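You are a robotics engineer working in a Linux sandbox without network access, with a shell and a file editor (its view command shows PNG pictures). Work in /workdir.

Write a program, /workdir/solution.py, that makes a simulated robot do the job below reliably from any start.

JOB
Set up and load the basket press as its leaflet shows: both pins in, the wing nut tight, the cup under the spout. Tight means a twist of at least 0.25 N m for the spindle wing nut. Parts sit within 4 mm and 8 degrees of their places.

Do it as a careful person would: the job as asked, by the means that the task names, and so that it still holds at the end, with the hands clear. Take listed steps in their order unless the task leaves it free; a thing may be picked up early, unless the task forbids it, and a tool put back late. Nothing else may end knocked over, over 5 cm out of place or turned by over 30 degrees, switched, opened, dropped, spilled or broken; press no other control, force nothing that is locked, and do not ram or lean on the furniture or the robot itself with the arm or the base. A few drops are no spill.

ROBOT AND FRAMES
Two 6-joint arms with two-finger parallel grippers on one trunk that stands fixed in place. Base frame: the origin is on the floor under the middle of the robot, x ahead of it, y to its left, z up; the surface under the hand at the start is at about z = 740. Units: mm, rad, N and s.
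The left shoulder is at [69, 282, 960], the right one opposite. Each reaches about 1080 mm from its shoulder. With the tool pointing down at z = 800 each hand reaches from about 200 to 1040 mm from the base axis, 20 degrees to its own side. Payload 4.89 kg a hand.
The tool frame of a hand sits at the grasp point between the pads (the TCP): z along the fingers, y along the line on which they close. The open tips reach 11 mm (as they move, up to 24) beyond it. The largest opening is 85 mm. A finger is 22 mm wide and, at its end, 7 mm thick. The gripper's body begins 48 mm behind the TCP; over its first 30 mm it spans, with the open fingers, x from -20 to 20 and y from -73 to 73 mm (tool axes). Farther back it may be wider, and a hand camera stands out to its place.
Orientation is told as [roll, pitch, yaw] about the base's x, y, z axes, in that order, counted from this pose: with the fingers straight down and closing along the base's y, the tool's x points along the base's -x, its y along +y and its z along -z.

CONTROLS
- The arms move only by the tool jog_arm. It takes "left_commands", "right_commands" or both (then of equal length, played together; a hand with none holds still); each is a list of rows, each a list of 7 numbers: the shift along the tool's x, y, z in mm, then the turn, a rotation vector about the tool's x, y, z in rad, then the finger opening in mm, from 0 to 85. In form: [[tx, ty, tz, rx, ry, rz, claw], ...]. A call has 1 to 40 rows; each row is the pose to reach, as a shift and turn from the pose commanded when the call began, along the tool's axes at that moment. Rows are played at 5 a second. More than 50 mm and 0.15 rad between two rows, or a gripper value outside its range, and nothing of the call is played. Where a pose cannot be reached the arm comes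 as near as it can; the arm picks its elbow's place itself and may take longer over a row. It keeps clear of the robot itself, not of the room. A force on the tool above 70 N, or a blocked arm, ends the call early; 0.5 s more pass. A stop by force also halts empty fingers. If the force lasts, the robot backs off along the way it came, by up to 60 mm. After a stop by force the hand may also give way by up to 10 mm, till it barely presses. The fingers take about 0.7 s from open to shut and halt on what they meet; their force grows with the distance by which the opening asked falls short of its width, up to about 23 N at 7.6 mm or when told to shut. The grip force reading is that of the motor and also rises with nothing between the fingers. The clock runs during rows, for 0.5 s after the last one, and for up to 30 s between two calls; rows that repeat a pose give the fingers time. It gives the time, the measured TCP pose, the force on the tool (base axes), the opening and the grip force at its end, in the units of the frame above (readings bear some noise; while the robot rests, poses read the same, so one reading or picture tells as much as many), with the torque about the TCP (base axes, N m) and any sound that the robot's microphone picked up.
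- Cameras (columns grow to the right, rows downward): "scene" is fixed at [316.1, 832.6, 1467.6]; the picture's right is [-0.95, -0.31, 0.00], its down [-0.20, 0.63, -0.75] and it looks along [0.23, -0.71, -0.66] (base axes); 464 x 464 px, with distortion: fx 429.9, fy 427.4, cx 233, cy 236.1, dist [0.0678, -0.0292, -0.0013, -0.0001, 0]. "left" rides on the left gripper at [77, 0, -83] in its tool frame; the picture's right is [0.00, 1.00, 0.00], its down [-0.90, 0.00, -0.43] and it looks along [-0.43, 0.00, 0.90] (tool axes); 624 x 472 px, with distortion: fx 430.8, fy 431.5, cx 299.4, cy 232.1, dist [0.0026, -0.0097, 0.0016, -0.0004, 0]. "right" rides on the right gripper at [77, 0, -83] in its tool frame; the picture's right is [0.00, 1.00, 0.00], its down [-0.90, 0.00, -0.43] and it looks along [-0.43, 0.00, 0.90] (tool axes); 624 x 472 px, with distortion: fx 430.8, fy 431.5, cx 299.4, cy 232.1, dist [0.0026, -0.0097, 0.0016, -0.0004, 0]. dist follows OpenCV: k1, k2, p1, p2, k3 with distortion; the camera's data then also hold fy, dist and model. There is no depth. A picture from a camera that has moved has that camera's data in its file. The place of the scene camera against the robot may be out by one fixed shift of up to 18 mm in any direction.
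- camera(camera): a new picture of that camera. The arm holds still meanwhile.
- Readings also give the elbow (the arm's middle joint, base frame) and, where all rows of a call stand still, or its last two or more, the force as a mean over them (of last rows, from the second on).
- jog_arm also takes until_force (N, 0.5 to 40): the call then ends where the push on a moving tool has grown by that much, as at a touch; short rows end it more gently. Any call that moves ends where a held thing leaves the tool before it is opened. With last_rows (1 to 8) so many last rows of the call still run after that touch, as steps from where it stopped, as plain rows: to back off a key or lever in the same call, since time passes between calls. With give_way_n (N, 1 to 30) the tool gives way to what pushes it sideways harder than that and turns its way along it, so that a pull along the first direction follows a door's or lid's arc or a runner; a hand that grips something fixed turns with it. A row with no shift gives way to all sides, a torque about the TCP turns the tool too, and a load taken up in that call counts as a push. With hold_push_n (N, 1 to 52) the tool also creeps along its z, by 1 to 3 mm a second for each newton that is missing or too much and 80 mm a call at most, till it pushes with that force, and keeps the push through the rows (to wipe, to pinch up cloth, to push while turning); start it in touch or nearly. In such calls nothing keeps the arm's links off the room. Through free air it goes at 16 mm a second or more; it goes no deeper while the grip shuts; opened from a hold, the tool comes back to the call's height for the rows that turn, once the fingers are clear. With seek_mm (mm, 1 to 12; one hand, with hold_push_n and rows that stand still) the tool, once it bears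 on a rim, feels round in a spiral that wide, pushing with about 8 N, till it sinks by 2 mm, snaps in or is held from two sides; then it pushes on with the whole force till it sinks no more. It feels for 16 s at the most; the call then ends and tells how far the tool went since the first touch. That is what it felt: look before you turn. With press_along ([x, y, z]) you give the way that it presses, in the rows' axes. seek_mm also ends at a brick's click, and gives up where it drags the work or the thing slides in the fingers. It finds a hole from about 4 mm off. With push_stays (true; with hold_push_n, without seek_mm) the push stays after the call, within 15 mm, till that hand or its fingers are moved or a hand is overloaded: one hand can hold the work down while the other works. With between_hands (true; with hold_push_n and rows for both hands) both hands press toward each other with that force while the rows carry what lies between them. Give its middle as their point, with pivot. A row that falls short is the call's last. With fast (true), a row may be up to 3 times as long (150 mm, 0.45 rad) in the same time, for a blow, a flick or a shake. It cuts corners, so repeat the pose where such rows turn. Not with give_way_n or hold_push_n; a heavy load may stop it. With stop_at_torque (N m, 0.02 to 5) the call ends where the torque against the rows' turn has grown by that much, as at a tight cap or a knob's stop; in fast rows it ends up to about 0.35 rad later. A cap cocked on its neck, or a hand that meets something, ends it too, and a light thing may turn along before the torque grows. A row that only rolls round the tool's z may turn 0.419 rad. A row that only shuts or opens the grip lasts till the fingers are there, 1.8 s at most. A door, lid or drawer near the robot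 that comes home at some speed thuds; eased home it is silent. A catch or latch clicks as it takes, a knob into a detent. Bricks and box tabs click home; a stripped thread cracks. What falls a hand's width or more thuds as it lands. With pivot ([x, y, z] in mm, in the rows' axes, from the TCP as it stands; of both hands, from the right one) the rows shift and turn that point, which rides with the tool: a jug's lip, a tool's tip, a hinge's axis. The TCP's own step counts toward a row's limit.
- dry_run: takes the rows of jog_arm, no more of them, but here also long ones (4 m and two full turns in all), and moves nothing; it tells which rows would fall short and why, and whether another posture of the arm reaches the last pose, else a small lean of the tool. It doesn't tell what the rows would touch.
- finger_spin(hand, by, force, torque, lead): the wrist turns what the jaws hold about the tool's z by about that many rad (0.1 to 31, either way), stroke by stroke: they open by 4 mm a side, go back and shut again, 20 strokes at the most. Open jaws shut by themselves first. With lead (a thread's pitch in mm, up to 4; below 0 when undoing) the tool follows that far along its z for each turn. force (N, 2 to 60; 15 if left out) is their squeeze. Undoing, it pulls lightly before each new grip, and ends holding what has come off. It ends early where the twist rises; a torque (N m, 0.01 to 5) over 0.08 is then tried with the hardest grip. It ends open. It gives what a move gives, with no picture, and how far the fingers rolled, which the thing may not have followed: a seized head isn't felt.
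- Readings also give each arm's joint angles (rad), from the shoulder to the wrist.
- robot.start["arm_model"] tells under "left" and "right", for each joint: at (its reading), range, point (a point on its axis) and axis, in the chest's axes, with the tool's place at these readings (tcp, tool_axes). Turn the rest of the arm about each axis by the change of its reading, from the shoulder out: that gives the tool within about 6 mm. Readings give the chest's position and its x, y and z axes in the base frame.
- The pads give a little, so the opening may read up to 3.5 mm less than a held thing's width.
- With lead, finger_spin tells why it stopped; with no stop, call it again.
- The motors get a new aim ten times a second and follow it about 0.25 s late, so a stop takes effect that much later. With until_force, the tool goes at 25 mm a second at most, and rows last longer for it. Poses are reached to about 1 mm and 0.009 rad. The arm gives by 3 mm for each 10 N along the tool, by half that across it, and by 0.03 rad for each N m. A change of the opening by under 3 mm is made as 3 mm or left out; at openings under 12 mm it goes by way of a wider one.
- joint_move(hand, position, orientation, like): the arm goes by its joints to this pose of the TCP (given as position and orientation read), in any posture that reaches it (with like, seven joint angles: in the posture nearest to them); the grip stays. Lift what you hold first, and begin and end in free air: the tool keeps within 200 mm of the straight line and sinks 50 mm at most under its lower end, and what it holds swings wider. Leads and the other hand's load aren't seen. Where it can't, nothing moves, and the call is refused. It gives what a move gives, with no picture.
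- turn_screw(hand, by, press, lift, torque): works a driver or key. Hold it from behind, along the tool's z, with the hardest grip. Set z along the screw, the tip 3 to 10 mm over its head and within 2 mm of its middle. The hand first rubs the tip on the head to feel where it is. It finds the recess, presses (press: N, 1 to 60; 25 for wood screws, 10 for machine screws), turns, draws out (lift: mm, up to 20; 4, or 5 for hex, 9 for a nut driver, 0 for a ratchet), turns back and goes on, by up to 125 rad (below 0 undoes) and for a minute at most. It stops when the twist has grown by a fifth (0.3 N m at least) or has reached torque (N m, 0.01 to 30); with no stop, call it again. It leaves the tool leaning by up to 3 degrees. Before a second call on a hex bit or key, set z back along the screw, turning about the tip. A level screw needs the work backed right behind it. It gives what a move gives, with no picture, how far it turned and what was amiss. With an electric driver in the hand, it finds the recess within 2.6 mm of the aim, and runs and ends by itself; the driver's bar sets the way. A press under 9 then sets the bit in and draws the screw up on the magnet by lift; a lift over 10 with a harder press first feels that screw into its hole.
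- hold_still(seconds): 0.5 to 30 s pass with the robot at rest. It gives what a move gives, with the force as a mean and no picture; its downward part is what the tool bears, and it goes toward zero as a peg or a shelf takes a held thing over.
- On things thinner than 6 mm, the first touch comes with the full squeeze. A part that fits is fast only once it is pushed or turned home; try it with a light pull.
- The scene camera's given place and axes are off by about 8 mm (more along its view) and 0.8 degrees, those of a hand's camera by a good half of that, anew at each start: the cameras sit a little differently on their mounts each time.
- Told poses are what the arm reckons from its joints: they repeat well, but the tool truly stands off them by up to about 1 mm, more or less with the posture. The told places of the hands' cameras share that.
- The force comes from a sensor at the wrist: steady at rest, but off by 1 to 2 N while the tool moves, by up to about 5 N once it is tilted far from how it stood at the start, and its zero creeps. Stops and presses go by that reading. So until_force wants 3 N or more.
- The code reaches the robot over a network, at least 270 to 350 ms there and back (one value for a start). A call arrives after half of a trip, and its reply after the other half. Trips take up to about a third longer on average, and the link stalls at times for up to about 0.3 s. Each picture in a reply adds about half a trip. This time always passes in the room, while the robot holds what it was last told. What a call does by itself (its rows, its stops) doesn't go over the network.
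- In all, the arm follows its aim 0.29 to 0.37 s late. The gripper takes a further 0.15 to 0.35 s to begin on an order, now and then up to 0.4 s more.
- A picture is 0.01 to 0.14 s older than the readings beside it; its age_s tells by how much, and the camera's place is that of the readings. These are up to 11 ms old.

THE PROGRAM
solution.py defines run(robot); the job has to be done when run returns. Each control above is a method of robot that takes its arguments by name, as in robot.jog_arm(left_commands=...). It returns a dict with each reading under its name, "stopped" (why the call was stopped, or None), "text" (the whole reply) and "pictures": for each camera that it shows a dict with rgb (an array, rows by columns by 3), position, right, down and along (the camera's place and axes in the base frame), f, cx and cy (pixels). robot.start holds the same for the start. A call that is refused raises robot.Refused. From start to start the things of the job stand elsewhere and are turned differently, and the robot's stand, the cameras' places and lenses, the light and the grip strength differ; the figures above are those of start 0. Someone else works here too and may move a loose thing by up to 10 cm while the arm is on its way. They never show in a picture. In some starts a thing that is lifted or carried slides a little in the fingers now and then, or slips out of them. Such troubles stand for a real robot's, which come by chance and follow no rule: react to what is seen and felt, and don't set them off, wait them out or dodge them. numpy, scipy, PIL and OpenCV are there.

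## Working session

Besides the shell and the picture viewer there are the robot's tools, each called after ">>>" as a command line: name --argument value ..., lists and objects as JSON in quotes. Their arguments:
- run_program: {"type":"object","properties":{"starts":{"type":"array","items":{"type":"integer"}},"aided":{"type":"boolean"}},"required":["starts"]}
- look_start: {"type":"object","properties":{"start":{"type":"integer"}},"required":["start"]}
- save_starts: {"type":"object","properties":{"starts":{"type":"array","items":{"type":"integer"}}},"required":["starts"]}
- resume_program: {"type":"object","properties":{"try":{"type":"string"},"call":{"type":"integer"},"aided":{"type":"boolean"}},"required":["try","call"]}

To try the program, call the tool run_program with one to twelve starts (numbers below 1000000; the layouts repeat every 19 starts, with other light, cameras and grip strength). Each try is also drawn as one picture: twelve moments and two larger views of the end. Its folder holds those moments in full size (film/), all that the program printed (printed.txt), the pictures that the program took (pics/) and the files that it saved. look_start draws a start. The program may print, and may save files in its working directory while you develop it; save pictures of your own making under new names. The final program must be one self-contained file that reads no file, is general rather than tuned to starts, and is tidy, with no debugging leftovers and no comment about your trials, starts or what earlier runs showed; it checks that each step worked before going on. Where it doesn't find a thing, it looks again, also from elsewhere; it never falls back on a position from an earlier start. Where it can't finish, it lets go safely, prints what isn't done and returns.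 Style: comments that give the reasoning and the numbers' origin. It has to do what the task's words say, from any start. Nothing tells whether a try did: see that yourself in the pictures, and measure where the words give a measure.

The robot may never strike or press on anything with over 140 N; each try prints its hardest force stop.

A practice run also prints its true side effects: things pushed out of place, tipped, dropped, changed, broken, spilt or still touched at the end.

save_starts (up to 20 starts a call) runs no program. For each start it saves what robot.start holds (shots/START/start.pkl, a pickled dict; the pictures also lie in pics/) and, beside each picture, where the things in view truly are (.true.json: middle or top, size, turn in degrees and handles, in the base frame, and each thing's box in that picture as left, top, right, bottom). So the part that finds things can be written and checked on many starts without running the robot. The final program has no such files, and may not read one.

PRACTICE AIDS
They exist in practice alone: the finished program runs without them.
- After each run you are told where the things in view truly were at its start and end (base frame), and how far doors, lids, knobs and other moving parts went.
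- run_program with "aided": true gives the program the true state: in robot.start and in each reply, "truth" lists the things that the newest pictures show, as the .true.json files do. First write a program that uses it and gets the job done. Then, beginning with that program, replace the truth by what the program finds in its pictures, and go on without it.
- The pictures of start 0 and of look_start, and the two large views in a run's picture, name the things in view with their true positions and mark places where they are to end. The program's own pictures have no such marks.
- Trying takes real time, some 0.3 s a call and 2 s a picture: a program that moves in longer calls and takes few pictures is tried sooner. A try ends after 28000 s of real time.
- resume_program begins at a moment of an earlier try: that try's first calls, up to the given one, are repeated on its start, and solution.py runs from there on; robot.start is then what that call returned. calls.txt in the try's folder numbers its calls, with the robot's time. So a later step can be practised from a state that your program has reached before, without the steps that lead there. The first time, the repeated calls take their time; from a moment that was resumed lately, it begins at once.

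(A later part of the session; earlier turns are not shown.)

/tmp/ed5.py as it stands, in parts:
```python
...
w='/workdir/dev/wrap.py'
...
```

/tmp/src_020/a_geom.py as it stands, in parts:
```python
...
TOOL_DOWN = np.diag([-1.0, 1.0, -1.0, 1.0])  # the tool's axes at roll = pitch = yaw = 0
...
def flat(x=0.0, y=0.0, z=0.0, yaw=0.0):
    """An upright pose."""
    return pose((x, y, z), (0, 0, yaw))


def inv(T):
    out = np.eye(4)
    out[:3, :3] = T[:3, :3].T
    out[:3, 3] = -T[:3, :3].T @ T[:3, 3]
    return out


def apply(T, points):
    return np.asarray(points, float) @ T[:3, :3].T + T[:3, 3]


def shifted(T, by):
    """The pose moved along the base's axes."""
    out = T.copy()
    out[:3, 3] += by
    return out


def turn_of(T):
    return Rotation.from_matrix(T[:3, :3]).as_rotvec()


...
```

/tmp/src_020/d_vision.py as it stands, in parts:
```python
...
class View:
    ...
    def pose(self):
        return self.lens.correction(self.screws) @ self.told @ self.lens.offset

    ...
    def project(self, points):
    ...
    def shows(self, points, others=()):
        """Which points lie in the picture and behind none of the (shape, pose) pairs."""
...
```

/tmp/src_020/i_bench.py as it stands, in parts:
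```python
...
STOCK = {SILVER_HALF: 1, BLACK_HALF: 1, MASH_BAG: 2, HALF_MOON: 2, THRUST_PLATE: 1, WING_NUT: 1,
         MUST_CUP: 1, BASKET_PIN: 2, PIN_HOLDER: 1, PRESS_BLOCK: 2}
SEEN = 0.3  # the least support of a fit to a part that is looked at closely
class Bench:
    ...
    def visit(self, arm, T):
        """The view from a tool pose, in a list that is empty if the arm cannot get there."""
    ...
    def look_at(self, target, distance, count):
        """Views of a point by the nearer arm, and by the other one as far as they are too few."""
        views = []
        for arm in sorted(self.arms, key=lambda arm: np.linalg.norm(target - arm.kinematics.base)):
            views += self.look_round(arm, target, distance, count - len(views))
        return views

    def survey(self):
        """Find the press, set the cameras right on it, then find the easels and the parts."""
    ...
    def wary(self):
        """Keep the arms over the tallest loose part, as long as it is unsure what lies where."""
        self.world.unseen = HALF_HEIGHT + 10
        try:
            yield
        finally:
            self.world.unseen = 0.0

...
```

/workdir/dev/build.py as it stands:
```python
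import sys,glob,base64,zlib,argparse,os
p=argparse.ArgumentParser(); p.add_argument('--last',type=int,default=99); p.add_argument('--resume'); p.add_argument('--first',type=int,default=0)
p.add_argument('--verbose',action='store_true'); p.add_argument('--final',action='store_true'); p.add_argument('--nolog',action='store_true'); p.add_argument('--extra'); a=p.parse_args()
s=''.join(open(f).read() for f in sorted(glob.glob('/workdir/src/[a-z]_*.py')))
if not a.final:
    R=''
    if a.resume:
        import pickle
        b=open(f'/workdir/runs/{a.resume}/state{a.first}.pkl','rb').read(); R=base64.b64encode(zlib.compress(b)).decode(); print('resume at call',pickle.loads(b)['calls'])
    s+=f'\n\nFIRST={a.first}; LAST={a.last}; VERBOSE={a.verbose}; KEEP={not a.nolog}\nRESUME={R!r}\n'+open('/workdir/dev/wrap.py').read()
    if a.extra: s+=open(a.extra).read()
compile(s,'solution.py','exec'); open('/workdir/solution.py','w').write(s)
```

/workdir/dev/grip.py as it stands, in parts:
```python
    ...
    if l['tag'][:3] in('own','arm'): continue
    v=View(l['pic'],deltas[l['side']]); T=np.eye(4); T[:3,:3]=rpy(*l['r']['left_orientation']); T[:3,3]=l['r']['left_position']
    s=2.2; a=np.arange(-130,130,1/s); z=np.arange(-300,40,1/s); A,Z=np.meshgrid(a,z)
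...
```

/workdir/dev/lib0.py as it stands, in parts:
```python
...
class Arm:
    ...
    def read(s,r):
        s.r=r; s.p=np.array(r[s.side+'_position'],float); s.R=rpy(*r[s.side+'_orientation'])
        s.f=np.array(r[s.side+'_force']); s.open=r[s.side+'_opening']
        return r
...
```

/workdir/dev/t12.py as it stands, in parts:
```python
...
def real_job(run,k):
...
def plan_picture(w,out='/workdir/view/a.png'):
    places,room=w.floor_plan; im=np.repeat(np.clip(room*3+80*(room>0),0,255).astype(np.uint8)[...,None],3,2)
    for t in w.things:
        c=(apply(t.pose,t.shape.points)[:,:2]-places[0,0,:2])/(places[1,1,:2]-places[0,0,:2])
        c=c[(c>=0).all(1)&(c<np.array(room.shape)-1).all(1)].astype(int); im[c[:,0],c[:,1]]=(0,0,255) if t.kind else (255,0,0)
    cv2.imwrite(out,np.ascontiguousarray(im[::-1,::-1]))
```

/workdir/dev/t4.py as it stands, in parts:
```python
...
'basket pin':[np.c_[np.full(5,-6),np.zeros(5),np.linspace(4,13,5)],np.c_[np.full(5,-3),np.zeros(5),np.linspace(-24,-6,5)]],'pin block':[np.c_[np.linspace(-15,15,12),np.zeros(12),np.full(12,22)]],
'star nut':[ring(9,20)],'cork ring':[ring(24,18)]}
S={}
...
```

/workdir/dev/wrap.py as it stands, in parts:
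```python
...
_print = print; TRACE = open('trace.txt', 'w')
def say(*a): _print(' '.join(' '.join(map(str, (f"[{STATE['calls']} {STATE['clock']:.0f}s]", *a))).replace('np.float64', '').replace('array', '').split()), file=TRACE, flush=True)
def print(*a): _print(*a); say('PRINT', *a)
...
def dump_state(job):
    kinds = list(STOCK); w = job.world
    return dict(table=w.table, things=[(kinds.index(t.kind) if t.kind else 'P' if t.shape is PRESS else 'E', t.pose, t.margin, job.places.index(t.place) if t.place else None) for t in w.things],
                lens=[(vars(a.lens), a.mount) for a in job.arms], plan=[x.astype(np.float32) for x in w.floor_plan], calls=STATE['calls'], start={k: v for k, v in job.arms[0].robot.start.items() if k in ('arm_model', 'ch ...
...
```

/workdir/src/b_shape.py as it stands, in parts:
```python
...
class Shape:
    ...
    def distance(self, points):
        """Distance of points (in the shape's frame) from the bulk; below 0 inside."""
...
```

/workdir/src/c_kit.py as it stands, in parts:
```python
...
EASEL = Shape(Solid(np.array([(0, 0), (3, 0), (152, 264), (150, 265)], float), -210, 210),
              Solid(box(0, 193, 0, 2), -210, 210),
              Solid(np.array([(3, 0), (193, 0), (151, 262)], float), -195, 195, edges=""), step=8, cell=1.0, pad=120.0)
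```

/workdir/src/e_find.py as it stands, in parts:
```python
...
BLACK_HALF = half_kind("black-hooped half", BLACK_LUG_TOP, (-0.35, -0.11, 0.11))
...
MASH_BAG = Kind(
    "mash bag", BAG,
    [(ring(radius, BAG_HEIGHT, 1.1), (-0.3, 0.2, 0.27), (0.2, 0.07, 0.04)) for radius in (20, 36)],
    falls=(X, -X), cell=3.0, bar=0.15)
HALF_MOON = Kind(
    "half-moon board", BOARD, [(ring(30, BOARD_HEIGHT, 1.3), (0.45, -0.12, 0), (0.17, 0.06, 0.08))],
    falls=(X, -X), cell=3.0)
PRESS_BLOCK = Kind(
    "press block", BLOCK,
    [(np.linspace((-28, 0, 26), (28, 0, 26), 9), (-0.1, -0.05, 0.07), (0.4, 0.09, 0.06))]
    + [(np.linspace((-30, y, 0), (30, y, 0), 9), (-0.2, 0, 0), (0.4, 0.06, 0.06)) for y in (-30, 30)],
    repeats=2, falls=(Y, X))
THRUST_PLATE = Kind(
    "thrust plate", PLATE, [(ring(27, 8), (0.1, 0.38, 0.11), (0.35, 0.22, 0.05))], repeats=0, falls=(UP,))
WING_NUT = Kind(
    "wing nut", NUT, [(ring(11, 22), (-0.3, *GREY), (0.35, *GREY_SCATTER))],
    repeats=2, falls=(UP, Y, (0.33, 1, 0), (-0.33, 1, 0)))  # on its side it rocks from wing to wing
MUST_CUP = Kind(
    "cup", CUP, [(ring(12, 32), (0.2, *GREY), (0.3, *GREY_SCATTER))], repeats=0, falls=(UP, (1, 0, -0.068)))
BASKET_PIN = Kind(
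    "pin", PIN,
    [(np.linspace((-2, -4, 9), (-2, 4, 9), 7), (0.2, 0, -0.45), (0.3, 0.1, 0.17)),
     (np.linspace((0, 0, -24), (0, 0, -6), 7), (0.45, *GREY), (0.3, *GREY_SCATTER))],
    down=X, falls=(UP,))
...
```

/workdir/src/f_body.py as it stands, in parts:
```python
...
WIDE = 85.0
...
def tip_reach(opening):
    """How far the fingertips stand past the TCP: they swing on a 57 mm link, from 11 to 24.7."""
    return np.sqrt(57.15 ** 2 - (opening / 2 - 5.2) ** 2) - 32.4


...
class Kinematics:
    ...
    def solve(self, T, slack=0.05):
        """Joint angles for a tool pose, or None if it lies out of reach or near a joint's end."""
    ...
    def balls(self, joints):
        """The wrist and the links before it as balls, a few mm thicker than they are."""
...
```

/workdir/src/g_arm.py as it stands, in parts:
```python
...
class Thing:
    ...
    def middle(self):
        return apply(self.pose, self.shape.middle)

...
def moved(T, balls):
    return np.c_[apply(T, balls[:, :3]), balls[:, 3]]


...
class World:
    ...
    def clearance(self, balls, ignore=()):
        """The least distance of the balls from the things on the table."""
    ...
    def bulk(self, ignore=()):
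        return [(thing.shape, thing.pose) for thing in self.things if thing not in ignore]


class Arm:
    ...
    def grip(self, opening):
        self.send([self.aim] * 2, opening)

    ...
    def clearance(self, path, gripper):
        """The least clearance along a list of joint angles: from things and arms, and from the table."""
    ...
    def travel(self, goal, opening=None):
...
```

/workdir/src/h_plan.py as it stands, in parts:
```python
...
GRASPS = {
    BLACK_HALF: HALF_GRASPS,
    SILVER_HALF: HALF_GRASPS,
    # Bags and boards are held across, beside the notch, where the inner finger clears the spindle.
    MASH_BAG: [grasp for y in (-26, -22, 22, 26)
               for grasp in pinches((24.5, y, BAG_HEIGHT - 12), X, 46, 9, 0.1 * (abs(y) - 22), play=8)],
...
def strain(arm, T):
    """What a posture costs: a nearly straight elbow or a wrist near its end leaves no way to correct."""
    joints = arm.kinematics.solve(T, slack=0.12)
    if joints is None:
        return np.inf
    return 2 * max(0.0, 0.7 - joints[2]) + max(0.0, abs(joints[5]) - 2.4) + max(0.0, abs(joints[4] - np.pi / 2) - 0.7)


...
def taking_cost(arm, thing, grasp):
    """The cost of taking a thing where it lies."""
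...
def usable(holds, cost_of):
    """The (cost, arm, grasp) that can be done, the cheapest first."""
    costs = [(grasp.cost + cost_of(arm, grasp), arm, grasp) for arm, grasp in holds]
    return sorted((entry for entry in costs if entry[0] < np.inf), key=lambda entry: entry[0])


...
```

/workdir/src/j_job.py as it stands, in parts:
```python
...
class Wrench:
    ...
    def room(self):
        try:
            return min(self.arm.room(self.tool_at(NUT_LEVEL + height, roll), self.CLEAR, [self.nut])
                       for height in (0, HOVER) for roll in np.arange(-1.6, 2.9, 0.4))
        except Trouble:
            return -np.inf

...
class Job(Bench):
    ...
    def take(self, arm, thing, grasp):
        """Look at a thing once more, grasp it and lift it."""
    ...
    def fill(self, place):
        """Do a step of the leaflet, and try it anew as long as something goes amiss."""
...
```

```bash
cd /workdir; python - <<'EOF'
import pickle,numpy as np
np.set_printoptions(precision=2,suppress=True,linewidth=200)
s=pickle.load(open('shots/5/start.pkl','rb'))
for k,v in s['arm_model']['right'].items(): print(k,np.array(v).tolist())
EOF
cat > /tmp/x5.py <<'EOF'
_s=open("/workdir/dev/t12.py").read(); exec(_s)
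job=real_job('020_start81',3); w=job.world
print([(t.kind.name if t.kind else 'E/P',t.middle.round()) for t in w.things if not t.place])
th=[t for t in w.things if t.kind is BASKET_PIN and not t.place][0]
top=apply(th.pose,th.shape.corners)[:,2].max()
res=[]; arm=job.arms[1]
E=[t for t in w.things if t.shape is EASEL]
for T in [flat(*th.middle[:2],top, heading) @ TOOL_DOWN @ pose(turn=(0, lean, 0)) @ pose((11 * np.sign(lean), 0, -tip_reach(0))) for heading in np.arange(48) * np.pi / 24 for lean in np.arange(-11, 12) * 0.13]:
    j=arm.kinematics.solve(T,slack=0.02)
    if j is None: continue
    b=np.vstack(arm.kinematics.balls(j))
    d=np.min([EASEL.distance(apply(inv(e.pose),b[:,:3]))-b[:,3] for e in E],0)
    res.append((d.min(),j,b[d.argmin()],T[:3,2],arm.room(T,0,[th])))
res.sort(key=lambda r:-r[0])
for r in res[:24:2]: print(*r)
plan_picture(w)
EOF
python /tmp/x5.py
```

```text
at [0.12008, -0.04224, 0.0, 1.75353, 1.71304, 1.56975, 0.11956]
range [[-2.96706, 2.96706], [-1.65806, 1.95477], [0.0, 0.0], [0.03491, 2.86234], [-1.15192, 4.76475], [-2.96706, 2.96706], [-3.05433, 3.05433]]
point [[60.0, -420.0, 0.0], [43.5, -283.0, 0.0], [43.5, -283.0, 0.0], [41.3, -415.2, 424.6], [426.7, -368.7, 369.7], [411.4, -242.6, 369.7], [510.9, -230.5, 269.9]]
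axis [[0.0, 0.0, 1.0], [-0.1199, 0.9928, 0.0], [0.0, 0.0, 0.0], [-0.1199, 0.9928, 0.0], [0.1199, -0.9928, 0.0], [-0.9928, -0.1199, -0.0017], [0.0016, 0.0013, -1.0]]
slides [False, False, False, False, False, False, False]
tcp [511.1, -230.3, 127.9]
tool_axes [[-1.0, -0.0005, -0.0016], [-0.0005, 1.0, 0.0013], [0.0016, 0.0013, -1.0]]
[('E/P', array([808., -41., 838.])), ('E/P', array([1062.,  -83.,  873.])), ('E/P', array([ 771., -661.,  873.])), ('E/P', array([1075.,  748.,  872.])), ('mash bag', array([719., 271., 766.])), ('mash bag', array([662., 130., 766.])), ('half-moon board', array([638., -34., 747.])), ('half-moon board', array([ 625., -340.,  747.])), ('thrust plate', array([ 825., -376.,  751.])), ('wing nut', array([ 814., -259.,  752.])), ('cup', array([643., 269., 761.])), ('pin', array([ 925., -478.,  747.])), ('pin block', array([ 914., -356.,  751.])), ('press block', array([ 640., -194.,  753.])), ('press block', array([ 753., -264.,  753.]))]
-4.502525329589844 [-0.23  1.2   0.58  1.65  1.55 -2.98] [ 724.22 -566.33 1053.64   54.  ] [-0.12  0.05 -0.99] -inf
-4.6340179443359375 [-0.23  1.2   0.59  1.66  1.53 -2.85] [ 722.65 -568.36 1053.85   54.  ] [-0.11  0.06 -0.99] -7.6340179443359375
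-4.959201812744141 [-0.23  1.19  0.6   1.67  1.52 -2.72] [ 734.55 -573.5  1050.84   54.  ] [-0.1   0.08 -0.99] -7.959201812744141
-4.969398498535156 [-0.22  1.21  0.57  1.65  1.6  -0.21] [ 726.74 -559.58 1053.04   54.  ] [-0.13  0.   -0.99] -7.969398498535156
-4.969398498535156 [-0.22  1.21  0.57  1.65  1.6   2.93] [ 726.74 -559.58 1053.04   54.  ] [-0.13  0.   -0.99] -7.969398498535156
-5.163539886474609 [-0.21  1.2   0.58  1.67  1.63 -0.47] [ 726.5  -554.93 1052.7    54.  ] [-0.13 -0.03 -0.99] -8.16353988647461
-5.163539886474609 [-0.21  1.2   0.58  1.67  1.63  2.67] [ 726.5  -554.93 1052.7    54.  ] [-0.13 -0.03 -0.99] -8.16353988647461
-5.163539886474609 [-0.22  1.21  0.57  1.65  1.58 -0.09] [ 726.28 -561.9  1053.23   54.  ] [-0.13  0.02 -0.99] -8.16353988647461
-5.616119384765625 [-0.24  1.18  0.62  1.69  1.5  -2.6 ] [ 732.35 -575.19 1050.86   54.  ] [-0.09  0.09 -0.99] -8.616119384765625
-6.198326110839844 [-0.24  1.17  0.64  1.71  1.49 -2.47] [ 729.91 -576.65 1050.82   54.  ] [-0.08  0.1  -0.99] -9.198326110839844
-6.255022616976454 [-0.21  1.34  1.36  4.13  1.63  0.01] [ 662.83 -408.75  742.9    50.  ] [ 0.96 -0.26 -0.14] -inf
-6.324008941650391 [-0.2   1.19  0.61  1.7   1.66  2.42] [ 724.77 -550.53 1052.38   54.  ] [-0.11 -0.06 -0.99] -9.32400894165039
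```

View /workdir/view/a.png

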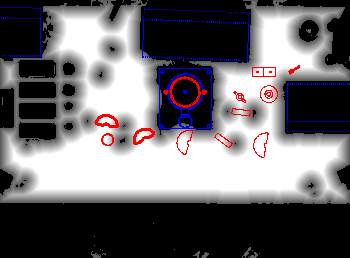

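```bash
cd /workdir; cat > dev/x_drops.py <<'EOF'

# dev only: drop parts in awkward places and record views of the result
def _run(robot):
    job = Job(robot); w = job.world; rng = np.random.default_rng(int(abs(robot.start['left_position'][0]) * 10))
    _sweep, _round, refs = job.sweep_table, job.look_round, []
    job.sweep_table = lambda *a: (lambda v: (refs.extend(v), v)[1])(_sweep(*a))
    job.look_round = lambda *a: (lambda v: (refs.extend(v), v)[1])(_round(*a))
    _look = Arm.look
    def look(arm):
        v = _look(arm); v.call = STATE['calls']; return v
    Arm.look = look
    job.survey(); job.sweep_table, job.look_round = _sweep, _round
    kinds = list(STOCK); CASES = []
    for k, t in enumerate(w.things): t.first, t.id = t.pose.copy(), k
    first = [(kinds.index(t.kind), t.pose, t.id) for t in w.things if t.kind]
    halves = rng.random() < 0.6
    if halves:
        for pl in job.places[:2]: job.fill(pl)
    order = [BASKET_PIN, PRESS_BLOCK, WING_NUT, BASKET_PIN, HALF_MOON, THRUST_PLATE, PRESS_BLOCK, MUST_CUP, HALF_MOON, MASH_BAG] + ([] if halves else [BLACK_HALF])
    used = []
    for kind in order:
        try:
            thing = next(t for t in w.things if t.kind is kind and t not in used and not t.place); used.append(thing)
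            place = next(p for p in job.places if p.kind is kind)
            holds = usable(itertools.product(job.arms, GRASPS[kind]), lambda arm, g: taking_cost(arm, thing, g))
            if not holds: continue
            _, arm, g = holds[0]
            job.take(arm, thing, g)
            for _ in range(300):
                if rng.random() < 0.4:
                    p = apply(w.press.pose, (rng.uniform(-160, 100), rng.uniform(-120, 120), 0))
                else:
                    o = rng.choice([t for t in w.things if t.kind and t is not thing and not t.place]); p = o.middle + rng.normal(size=3) * 18
                p[2] = w.table + rng.uniform(70, 120)
                T = pose(p, rng.normal(size=3) * (0.3, 0.3, 0)) @ flat(yaw=rng.uniform(0, 6.28)) @ pose(turn=turn_of(kind.rest)) @ pose(-kind.shape.middle)
                tool = T @ inv(arm.hold)
                if arm.room(tool, WIDE, [thing]) > 16 and strain(arm, tool) < 0.3 and w.clearance(moved(T, thing.balls()), [thing]) > 16: break
            arm.travel(tool); arm.held = None; arm.grip(WIDE); w.things.remove(thing)
            spot = np.array([*p[:2], w.table]); pairs = []
            with job.wary():
                near = sorted((v for v in refs if v.shows(spot[None], w.bulk())[0]), key=lambda v: np.linalg.norm(v.project(spot[None])[0] - v.centre) + 150 * (refs.index(v) > 11))[:4]
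                seen = []
                for v in sorted(near, key=refs.index):
                    a = next(a for a in job.arms if a.lens is v.lens)
                    for u in job.visit(a, v.pose @ inv(a.mount @ a.lens.offset)): pairs.append((v.call, u.call)); seen += TRUTH.get('now', [])
                key = kind.name.split()[-1] if 'hooped' not in kind.name else kind.name.split()[0]
                c = [t for t in seen if key in t['name'] and 'pin block' not in t['name'] and 'leaflet' not in t['name'] and t['name'] not in ('star nut', 'finial nut', 'filter plate')
                     and not any(o.kind is kind and np.linalg.norm(o.middle - t['centre']) < 12 for o in w.things)]
                if not c: say('NOT SEEN', kind.name); continue
                t = min(c, key=lambda t: np.linalg.norm(t['centre'] - spot)); mid = np.array(t['centre'], float)
                close = job.look_at(mid + rng.normal(size=3) * 4, 230, 3)
            CASES.append(dict(kind=kinds.index(kind), spot=spot, truth=t, pairs=pairs, close=[v.call for v in close], state=dump_state(job), ids=[o.id for o in w.things], first=first, all=seen))
            CASES[-1]['state'].pop('plan')
            say('CASE', kind.name, t['centre'], t['yaw'], t['tilt'], len(pairs), len(close))
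            thing.pose = shifted(kind.rest, mid - apply(kind.rest, kind.shape.middle)); thing.margin = 15; w.things.append(thing)
            pickle.dump(CASES, open('cases.pkl', 'wb'))
        except (Trouble, StopIteration) as e:
            say('trouble', kind.name, e)
            for a in job.arms:
                if a.held: a.held = None; a.grip(WIDE)
            if isinstance(e, Surprise) and thing in w.things: thing.margin = 15
    _print(len(CASES), 'cases')
EOF
python dev/build.py --extra dev/x_drops.py
```

```text
(no output)
```

>>> run_program --starts '[3,4,6,9,11,13,16,0]' --aided true

```text
start 3: the program ran to its end; ended at 718 s after 240 calls; force stops 0; side effects: none; picture: runs/027_start3/film.png
truly, at the start (base frame, mm): black-hooped basket half middle [710.0, 289.0, 776.0], turned -89.0 degrees; silver-hooped basket half middle [533.0, 288.0, 776.0], turned 116.0 degrees; basket pin middle [835.0, -265.0, 747.0], turned -126.0 degrees; mash bag middle [409.0, 196.0, 766.0], turned 99.0 degrees; half-moon board middle [658.0, -96.0, 747.0], turned -35.0 degrees; press block middle [450.0, 78.0, 753.0], turned 0.0 degrees; basket pin middle [535.0, -111.0, 747.0], turned -167.0 degrees; mash bag middle [336.0, 462.0, 766.0], turned -68.0 degrees; half-moon board middle [414.0, -173.0, 747.0], turned 24.0 degrees; press block middle [419.0, -29.0, 753.0], turned -20.0 degrees; thrust plate middle [543.0, -199.0, 751.0], turned -107.0 degrees; must cup middle [561.0, 500.0, 761.0], turned 62.0 degrees; spindle wing nut middle [895.0, -111.0, 752.0], turned 87.0 degrees; star nut middle [639.0, 575.0, 750.0], turned -90.0 degrees; thrust collar middle [577.0, 575.0, 744.0], turned -90.0 degrees; press leaflet middle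 [860.0, 162.0, 873.0], turned -89.0 degrees
truly, at the end (base frame, mm): black-hooped basket half middle [662.0, 111.0, 842.0], turned -90.0 degrees; silver-hooped basket half middle [609.0, 110.0, 842.0], turned 90.0 degrees; basket pin middle [656.0, 277.0, 747.0], turned 44.0 degrees; mash bag middle [409.0, 196.0, 766.0], turned 98.0 degrees; half-moon board middle [472.0, 155.0, 752.0], turned -81.0 degrees; press block middle [389.0, -22.0, 773.0], turned -150.0 degrees; basket pin middle [592.0, -190.0, 747.0], turned -91.0 degrees; mash bag middle [353.0, 177.0, 764.0], turned -81.0 degrees; half-moon board middle [401.0, -64.0, 747.0], turned 68.0 degrees; press block middle [547.0, 626.0, 763.0], turned 168.0 degrees; thrust plate middle [395.0, -14.0, 751.0], turned 11.0 degrees; must cup middle [675.0, -170.0, 763.0], turned 176.0 degrees; spindle wing nut middle [907.0, -111.0, 752.0], turned 90.0 degrees; siphon leaflet middle [571.0, -510.0, 873.0], turned 90.0 degrees; thrust collar middle [495.0, 575.0, 744.0], turned -90.0 degrees; thrust collar middle [577.0, 575.0, 744.0], turned -90.0 degrees
4 cases

start 4: the program ran to its end; ended at 616 s after 198 calls; force stops 0; side effects: none; picture: runs/027_start4/film.png
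truly, at the start (base frame, mm): black-hooped basket half middle [738.0, 351.0, 776.0], turned 48.0 degrees; silver-hooped basket half middle [591.0, 252.0, 776.0], turned 99.0 degrees; basket pin middle [500.0, -277.0, 747.0], turned -87.0 degrees; mash bag middle [461.0, 135.0, 766.0], turned -156.0 degrees; half-moon board middle [423.0, -69.0, 747.0], turned 12.0 degrees; press block middle [610.0, -208.0, 753.0], turned 152.0 degrees; basket pin middle [672.0, -194.0, 747.0], turned 16.0 degrees; mash bag middle [444.0, 391.0, 766.0], turned -133.0 degrees; half-moon board middle [456.0, -179.0, 747.0], turned 9.0 degrees; press block middle [399.0, 32.0, 753.0], turned -59.0 degrees; thrust plate middle [377.0, -310.0, 751.0], turned -170.0 degrees; must cup middle [554.0, 420.0, 761.0], turned 85.0 degrees; spindle wing nut middle [784.0, -416.0, 752.0], turned -174.0 degrees; pin block middle [715.0, -305.0, 751.0], turned -90.0 degrees; siphon leaflet middle [571.0, -610.0, 873.0], turned 90.0 degrees
truly, at the end (base frame, mm): black-hooped basket half middle [762.0, -139.0, 790.0], turned -57.0 degrees; silver-hooped basket half middle [589.0, 249.0, 776.0], turned 97.0 degrees; basket pin middle [460.0, -18.0, 747.0], turned -125.0 degrees; mash bag middle [461.0, 135.0, 766.0], turned -156.0 degrees; half-moon board middle [425.0, -74.0, 747.0], turned 14.0 degrees; press block middle [309.0, -87.0, 753.0], turned 116.0 degrees; basket pin middle [723.0, -222.0, 747.0], turned -62.0 degrees; mash bag middle [463.0, -142.0, 764.0], turned -157.0 degrees; half-moon board middle [635.0, 268.0, 747.0], turned -160.0 degrees; press block middle [527.0, 479.0, 755.0], turned -37.0 degrees; thrust plate middle [412.0, -32.0, 760.0], turned 95.0 degrees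; must cup middle [397.0, -175.0, 763.0], turned 13.0 degrees; spindle wing nut middle [710.0, -170.0, 753.0], turned -173.0 degrees; pin block middle [715.0, -305.0, 751.0], turned -90.0 degrees; press leaflet middle [879.0, 10.0, 873.0], turned -90.0 degrees; cork ring middle [870.0, -485.0, 749.0], turned -90.0 degrees
4 cases

start 6: the program ran to its end; ended at 694 s after 219 calls; force stops 0; side effects: none; picture: runs/027_start6/film.png
truly, at the start (base frame, mm): black-hooped basket half middle [715.0, 215.0, 776.0], turned -88.0 degrees; silver-hooped basket half middle [592.0, 245.0, 776.0], turned 116.0 degrees; basket pin middle [650.0, -207.0, 747.0], turned -31.0 degrees; mash bag middle [411.0, 145.0, 766.0], turned 15.0 degrees; half-moon board middle [374.0, -189.0, 747.0], turned 11.0 degrees; press block middle [663.0, -139.0, 753.0], turned 90.0 degrees; basket pin middle [680.0, -109.0, 747.0], turned -103.0 degrees; mash bag middle [465.0, 257.0, 766.0], turned 116.0 degrees; half-moon board middle [475.0, -310.0, 747.0], turned 101.0 degrees; press block middle [352.0, 54.0, 753.0], turned -55.0 degrees; thrust plate middle [853.0, -321.0, 751.0], turned 152.0 degrees; must cup middle [780.0, 405.0, 761.0], turned -171.0 degrees; spindle wing nut middle [553.0, -188.0, 752.0], turned -64.0 degrees; star nut middle [639.0, 475.0, 750.0], turned -90.0 degrees; press leaflet middle [870.0, 14.0, 873.0], turned -91.0 degrees; thrust collar middle [577.0, 475.0, 744.0], turned -90.0 degrees
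truly, at the end (base frame, mm): black-hooped basket half middle [412.0, 64.0, 774.0], turned 103.0 degrees; silver-hooped basket half middle [592.0, 245.0, 776.0], turned 116.0 degrees; basket pin middle [584.0, -239.0, 747.0], turned 152.0 degrees; mash bag middle [411.0, 145.0, 766.0], turned 15.0 degrees; half-moon board middle [404.0, 144.0, 799.0], turned 14.0 degrees; press block middle [507.0, 56.0, 761.0], turned 103.0 degrees; basket pin middle [680.0, -109.0, 747.0], turned -103.0 degrees; mash bag middle [446.0, -90.0, 764.0], turned 112.0 degrees; half-moon board middle [419.0, 189.0, 764.0], turned -2.0 degrees; thrust plate middle [531.0, -87.0, 761.0], turned 145.0 degrees; must cup middle [536.0, 170.0, 763.0], turned -172.0 degrees; spindle wing nut middle [428.0, -259.0, 753.0], turned -35.0 degrees; press leaflet middle [870.0, 14.0, 873.0], turned -91.0 degrees; siphon leaflet middle [571.0, -610.0, 873.0], turned 90.0 degrees
5 cases

start 9: the program ran to its end; ended at 571 s after 205 calls; force stops 0; side effects: none; picture: runs/027_start9/film.png
truly, at the start (base frame, mm): black-hooped basket half middle [698.0, 323.0, 776.0], turned -91.0 degrees; silver-hooped basket half middle [364.0, 429.0, 776.0], turned -40.0 degrees; basket pin middle [537.0, -16.0, 747.0], turned 78.0 degrees; mash bag middle [579.0, 302.0, 766.0], turned -120.0 degrees; half-moon board middle [426.0, 259.0, 747.0], turned -58.0 degrees; press block middle [396.0, -11.0, 753.0], turned -120.0 degrees; basket pin middle [818.0, -183.0, 747.0], turned -49.0 degrees; mash bag middle [540.0, 466.0, 766.0], turned -94.0 degrees; half-moon board middle [600.0, -190.0, 747.0], turned 26.0 degrees; press block middle [650.0, -95.0, 753.0], turned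 -108.0 degrees; thrust plate middle [807.0, -293.0, 751.0], turned -126.0 degrees; must cup middle [759.0, 465.0, 761.0], turned -94.0 degrees; spindle wing nut middle [500.0, -113.0, 752.0], turned -179.0 degrees
truly, at the end (base frame, mm): black-hooped basket half middle [532.0, 469.0, 774.0], turned -11.0 degrees; silver-hooped basket half middle [364.0, 429.0, 776.0], turned -40.0 degrees; basket pin middle [588.0, 296.0, 799.0], turned -144.0 degrees; mash bag middle [581.0, 303.0, 766.0], turned -122.0 degrees; half-moon board middle [544.0, 390.0, 747.0], turned 29.0 degrees; press block middle [587.0, 521.0, 751.0], turned -43.0 degrees; basket pin middle [765.0, -405.0, 747.0], turned -54.0 degrees; mash bag middle [518.0, 252.0, 764.0], turned -27.0 degrees; half-moon board middle [496.0, -66.0, 747.0], turned -54.0 degrees; press block middle [696.0, -130.0, 753.0], turned -107.0 degrees; thrust plate middle [606.0, 421.0, 759.0], turned -11.0 degrees; must cup middle [539.0, 336.0, 762.0], turned -101.0 degrees; spindle wing nut middle [322.0, 46.0, 752.0], turned 24.0 degrees; thrust collar middle [577.0, 575.0, 744.0], turned -90.0 degrees; thrust collar middle [495.0, 575.0, 744.0], turned -90.0 degrees; filter plate middle [475.0, 700.0, 746.0], turned -90.0 degrees
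4 cases

start 11: the program ran to its end; ended at 861 s after 286 calls; force stops 0; side effects: none; picture: runs/027_start11/film.png
truly, at the start (base frame, mm): black-hooped basket half middle [704.0, 268.0, 776.0], turned -81.0 degrees; silver-hooped basket half middle [551.0, 241.0, 776.0], turned -170.0 degrees; basket pin middle [632.0, -127.0, 747.0], turned 138.0 degrees; mash bag middle [486.0, 116.0, 766.0], turned -82.0 degrees; half-moon board middle [517.0, -24.0, 747.0], turned 142.0 degrees; press block middle [772.0, -97.0, 753.0], turned 176.0 degrees; basket pin middle [590.0, -207.0, 747.0], turned -128.0 degrees; mash bag middle [554.0, 366.0, 766.0], turned 124.0 degrees; half-moon board middle [434.0, -181.0, 747.0], turned 59.0 degrees; press block middle [870.0, -234.0, 753.0], turned 174.0 degrees; thrust plate middle [910.0, -322.0, 751.0], turned 178.0 degrees; must cup middle [831.0, 381.0, 761.0], turned 87.0 degrees; spindle wing nut middle [718.0, -245.0, 752.0], turned -34.0 degrees; siphon leaflet middle [671.0, -560.0, 873.0], turned 90.0 degrees; thrust collar middle [677.0, 525.0, 744.0], turned -90.0 degrees; star nut middle [739.0, 525.0, 750.0], turned -90.0 degrees
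truly, at the end (base frame, mm): black-hooped basket half middle [762.0, 61.0, 842.0], turned -90.0 degrees; silver-hooped basket half middle [710.0, 61.0, 842.0], turned 90.0 degrees; basket pin middle [828.0, 508.0, 747.0], turned 91.0 degrees; mash bag middle [486.0, 116.0, 766.0], turned -82.0 degrees; half-moon board middle [585.0, -85.0, 747.0], turned -151.0 degrees; press block middle [510.0, -184.0, 751.0], turned -8.0 degrees; basket pin middle [541.0, -206.0, 747.0], turned -155.0 degrees; mash bag middle [666.0, 174.0, 772.0], turned 4.0 degrees; half-moon board middle [961.0, 344.0, 747.0], turned 65.0 degrees; press block middle [868.0, -234.0, 753.0], turned 173.0 degrees; thrust plate middle [870.0, -235.0, 777.0], turned 164.0 degrees; must cup middle [630.0, -172.0, 761.0], turned 170.0 degrees; spindle wing nut middle [515.0, 245.0, 752.0], turned -118.0 degrees; press leaflet middle [953.0, 38.0, 873.0], turned -90.0 degrees; thrust collar middle [677.0, 525.0, 744.0], turned -90.0 degrees; star nut middle [739.0, 525.0, 750.0], turned -90.0 degrees
7 cases

start 13: the program ran to its end; ended at 719 s after 232 calls; force stops 0; side effects: sf collar2 was pushed out of place; picture: runs/027_start13/film.png
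truly, at the start (base frame, mm): black-hooped basket half middle [751.0, 342.0, 776.0], turned -86.0 degrees; silver-hooped basket half middle [589.0, 288.0, 776.0], turned 67.0 degrees; basket pin middle [889.0, -233.0, 747.0], turned 23.0 degrees; mash bag middle [478.0, 73.0, 766.0], turned -56.0 degrees; half-moon board middle [620.0, -24.0, 747.0], turned 31.0 degrees; press block middle [482.0, -103.0, 753.0], turned -18.0 degrees; basket pin middle [831.0, -272.0, 747.0], turned -166.0 degrees; mash bag middle [428.0, 247.0, 766.0], turned -41.0 degrees; half-moon board middle [634.0, -230.0, 747.0], turned 25.0 degrees; press block middle [594.0, -136.0, 753.0], turned -93.0 degrees; thrust plate middle [860.0, -113.0, 751.0], turned 120.0 degrees; must cup middle [707.0, 517.0, 761.0], turned -85.0 degrees; spindle wing nut middle [746.0, -73.0, 752.0], turned 72.0 degrees
truly, at the end (base frame, mm): black-hooped basket half middle [782.0, -22.0, 786.0], turned -135.0 degrees; silver-hooped basket half middle [589.0, 288.0, 776.0], turned 67.0 degrees; mash bag middle [632.0, 540.0, 785.0], turned 13.0 degrees; half-moon board middle [622.0, -27.0, 747.0], turned 31.0 degrees; press block middle [580.0, 503.0, 753.0], turned 41.0 degrees; basket pin middle [232.0, 111.0, 747.0], turned -47.0 degrees; mash bag middle [428.0, 247.0, 766.0], turned -41.0 degrees; half-moon board middle [630.0, 546.0, 747.0], turned -20.0 degrees; press block middle [613.0, 289.0, 753.0], turned -93.0 degrees; thrust plate middle [762.0, -63.0, 751.0], turned 86.0 degrees; must cup middle [826.0, -121.0, 763.0], turned 47.0 degrees; spindle wing nut middle [584.0, -7.0, 757.0], turned 50.0 degrees; pin block middle [763.0, -205.0, 751.0], turned -88.0 degrees; press leaflet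 middle [921.0, 164.0, 873.0], turned -91.0 degrees; cork ring middle [920.0, -385.0, 749.0], turned -90.0 degrees
6 cases

start 16: the program ran to its end; ended at 523 s after 176 calls; force stops 0; side effects: bp pin2 on the floor; picture: runs/027_start16/film.png
truly, at the start (base frame, mm): black-hooped basket half middle [754.0, 337.0, 776.0], turned -91.0 degrees; silver-hooped basket half middle [612.0, 234.0, 776.0], turned 58.0 degrees; basket pin middle [545.0, -119.0, 747.0], turned 24.0 degrees; mash bag middle [415.0, 150.0, 766.0], turned 23.0 degrees; half-moon board middle [426.0, -41.0, 747.0], turned 91.0 degrees; press block middle [735.0, -101.0, 753.0], turned 20.0 degrees; basket pin middle [476.0, -153.0, 747.0], turned -57.0 degrees; mash bag middle [523.0, 411.0, 766.0], turned 103.0 degrees; half-moon board middle [459.0, -249.0, 747.0], turned -112.0 degrees; press block middle [619.0, -152.0, 753.0], turned -87.0 degrees; thrust plate middle [573.0, -246.0, 751.0], turned -73.0 degrees; must cup middle [665.0, 438.0, 761.0], turned 82.0 degrees; spindle wing nut middle [875.0, -272.0, 752.0], turned 94.0 degrees; thrust collar middle [545.0, 525.0, 744.0], turned -90.0 degrees; thrust collar middle [627.0, 525.0, 744.0], turned -90.0 degrees; star nut middle [689.0, 525.0, 750.0], turned -90.0 degrees
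truly, at the end (base frame, mm): black-hooped basket half middle [677.0, 514.0, 776.0], turned -105.0 degrees; silver-hooped basket half middle [612.0, 234.0, 776.0], turned 58.0 degrees; basket pin middle [668.0, 519.0, 747.0], turned -157.0 degrees; mash bag middle [777.0, -248.0, 788.0], turned -70.0 degrees; half-moon board middle [477.0, 35.0, 747.0], turned 43.0 degrees; press block middle [448.0, -332.0, 751.0], turned 29.0 degrees; mash bag middle [523.0, 411.0, 766.0], turned 103.0 degrees; half-moon board middle [535.0, -223.0, 752.0], turned 55.0 degrees; press block middle [686.0, 174.0, 760.0], turned -45.0 degrees; thrust plate middle [573.0, -246.0, 751.0], turned -73.0 degrees; must cup middle [530.0, -75.0, 761.0], turned 4.0 degrees; spindle wing nut middle [319.0, -203.0, 752.0], turned -7.0 degrees; star nut middle [688.0, 525.0, 750.0], turned -98.0 degrees; star nut middle [771.0, 525.0, 750.0], turned -90.0 degrees; thrust collar middle [627.0, 525.0, 744.0], turned -90.0 degrees; filter plate middle [689.0, 650.0, 746.0], turned -90.0 degrees
2 cases

start 0: the program ran to its end; ended at 548 s after 182 calls; force stops 0; side effects: none; picture: runs/027_start0/film.png
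truly, at the start (base frame, mm): black-hooped basket half middle [758.0, 398.0, 776.0], turned -54.0 degrees; silver-hooped basket half middle [613.0, 275.0, 776.0], turned 85.0 degrees; basket pin middle [798.0, -198.0, 747.0], turned -80.0 degrees; mash bag middle [494.0, 274.0, 766.0], turned -139.0 degrees; half-moon board middle [517.0, -110.0, 747.0], turned -90.0 degrees; press block middle [364.0, 52.0, 753.0], turned 55.0 degrees; basket pin middle [496.0, -271.0, 747.0], turned 52.0 degrees; mash bag middle [405.0, 446.0, 766.0], turned 180.0 degrees; half-moon board middle [409.0, -186.0, 747.0], turned -22.0 degrees; press block middle [436.0, -92.0, 753.0], turned 141.0 degrees; thrust plate middle [603.0, -199.0, 751.0], turned -15.0 degrees; must cup middle [576.0, 452.0, 761.0], turned 137.0 degrees; spindle wing nut middle [638.0, -101.0, 752.0], turned -62.0 degrees
truly, at the end (base frame, mm): black-hooped basket half middle [660.0, 60.0, 842.0], turned -90.0 degrees; silver-hooped basket half middle [608.0, 60.0, 842.0], turned 90.0 degrees; basket pin middle [484.0, 441.0, 765.0], turned -12.0 degrees; mash bag middle [494.0, 274.0, 766.0], turned -139.0 degrees; half-moon board middle [514.0, 177.0, 755.0], turned -134.0 degrees; press block middle [366.0, 56.0, 753.0], turned 62.0 degrees; basket pin middle [452.0, -238.0, 747.0], turned 53.0 degrees; mash bag middle [405.0, 446.0, 766.0], turned 180.0 degrees; half-moon board middle [371.0, 8.0, 747.0], turned -11.0 degrees; press block middle [581.0, -95.0, 753.0], turned -129.0 degrees; thrust plate middle [367.0, -36.0, 760.0], turned -11.0 degrees; must cup middle [193.0, 153.0, 763.0], turned -51.0 degrees; spindle wing nut middle [638.0, -101.0, 752.0], turned -62.0 degrees; press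 leaflet middle [878.0, 63.0, 873.0], turned -89.0 degrees; siphon leaflet middle [571.0, -560.0, 873.0], turned 90.0 degrees; thrust collar middle [495.0, 525.0, 744.0], turned -90.0 degrees
2 cases
```

```bash
cd /workdir && wc -l src/*.py && ls dev && cat dev/build.py
```

```text
    98 src/a_geom.py
   145 src/b_shape.py
    67 src/c_kit.py
   247 src/d_vision.py
   251 src/e_find.py
   128 src/f_body.py
   287 src/g_arm.py
   365 src/h_plan.py
   197 src/i_bench.py
   492 src/j_job.py
  2277 total
L.py
b1.py
b2.py
b3.py
bagfit.py
bagfit2.py
bagset.py
build.py
c1.py
c2.py
c3.py
c4.py
c5.py
cal0.pkl
cal1.pkl
calls.py
drops.py
e1.py
e2.py
e3.py
ed.py
ends.py
f1.py
f2.py
fake.py
grip.py
leant.py
lib0.py
log.pkl
log0.pkl
log1.pkl
map.py
meas.py
meas2.py
meas3.py
montage.py
pins.py
pinset.py
shapes_try.py
slips.py
surv
survey.py
t1.py
t10.py
t11.py
t12.py
t2.py
t3.py
t4.py
t5.py
t6.py
t7.py
t8.py
t9.py
tk.py
tr.py
vis0.py
wrap.py
x_bag.py
x_drop.py
x_drops.py
x_nudge.py
x_nut.py
x_nut2.py
import sys,glob,base64,zlib,argparse,os
p=argparse.ArgumentParser(); p.add_argument('--last',type=int,default=99); p.add_argument('--resume'); p.add_argument('--first',type=int,default=0)
p.add_argument('--verbose',action='store_true'); p.add_argument('--final',action='store_true'); p.add_argument('--nolog',action='store_true'); p.add_argument('--extra'); a=p.parse_args()
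s=''.join(open(f).read() for f in sorted(glob.glob('/workdir/src/[a-z]_*.py')))
if not a.final:
    R=''
    if a.resume:
        import pickle
        b=open(f'/workdir/runs/{a.resume}/state{a.first}.pkl','rb').read(); R=base64.b64encode(zlib.compress(b)).decode(); print('resume at call',pickle.loads(b)['calls'])
    s+=f'\n\nFIRST={a.first}; LAST={a.last}; VERBOSE={a.verbose}; KEEP={not a.nolog}\nRESUME={R!r}\n'+open('/workdir/dev/wrap.py').read()
    if a.extra: s+=open(a.extra).read()
compile(s,'solution.py','exec'); open('/workdir/solution.py','w').write(s)
```

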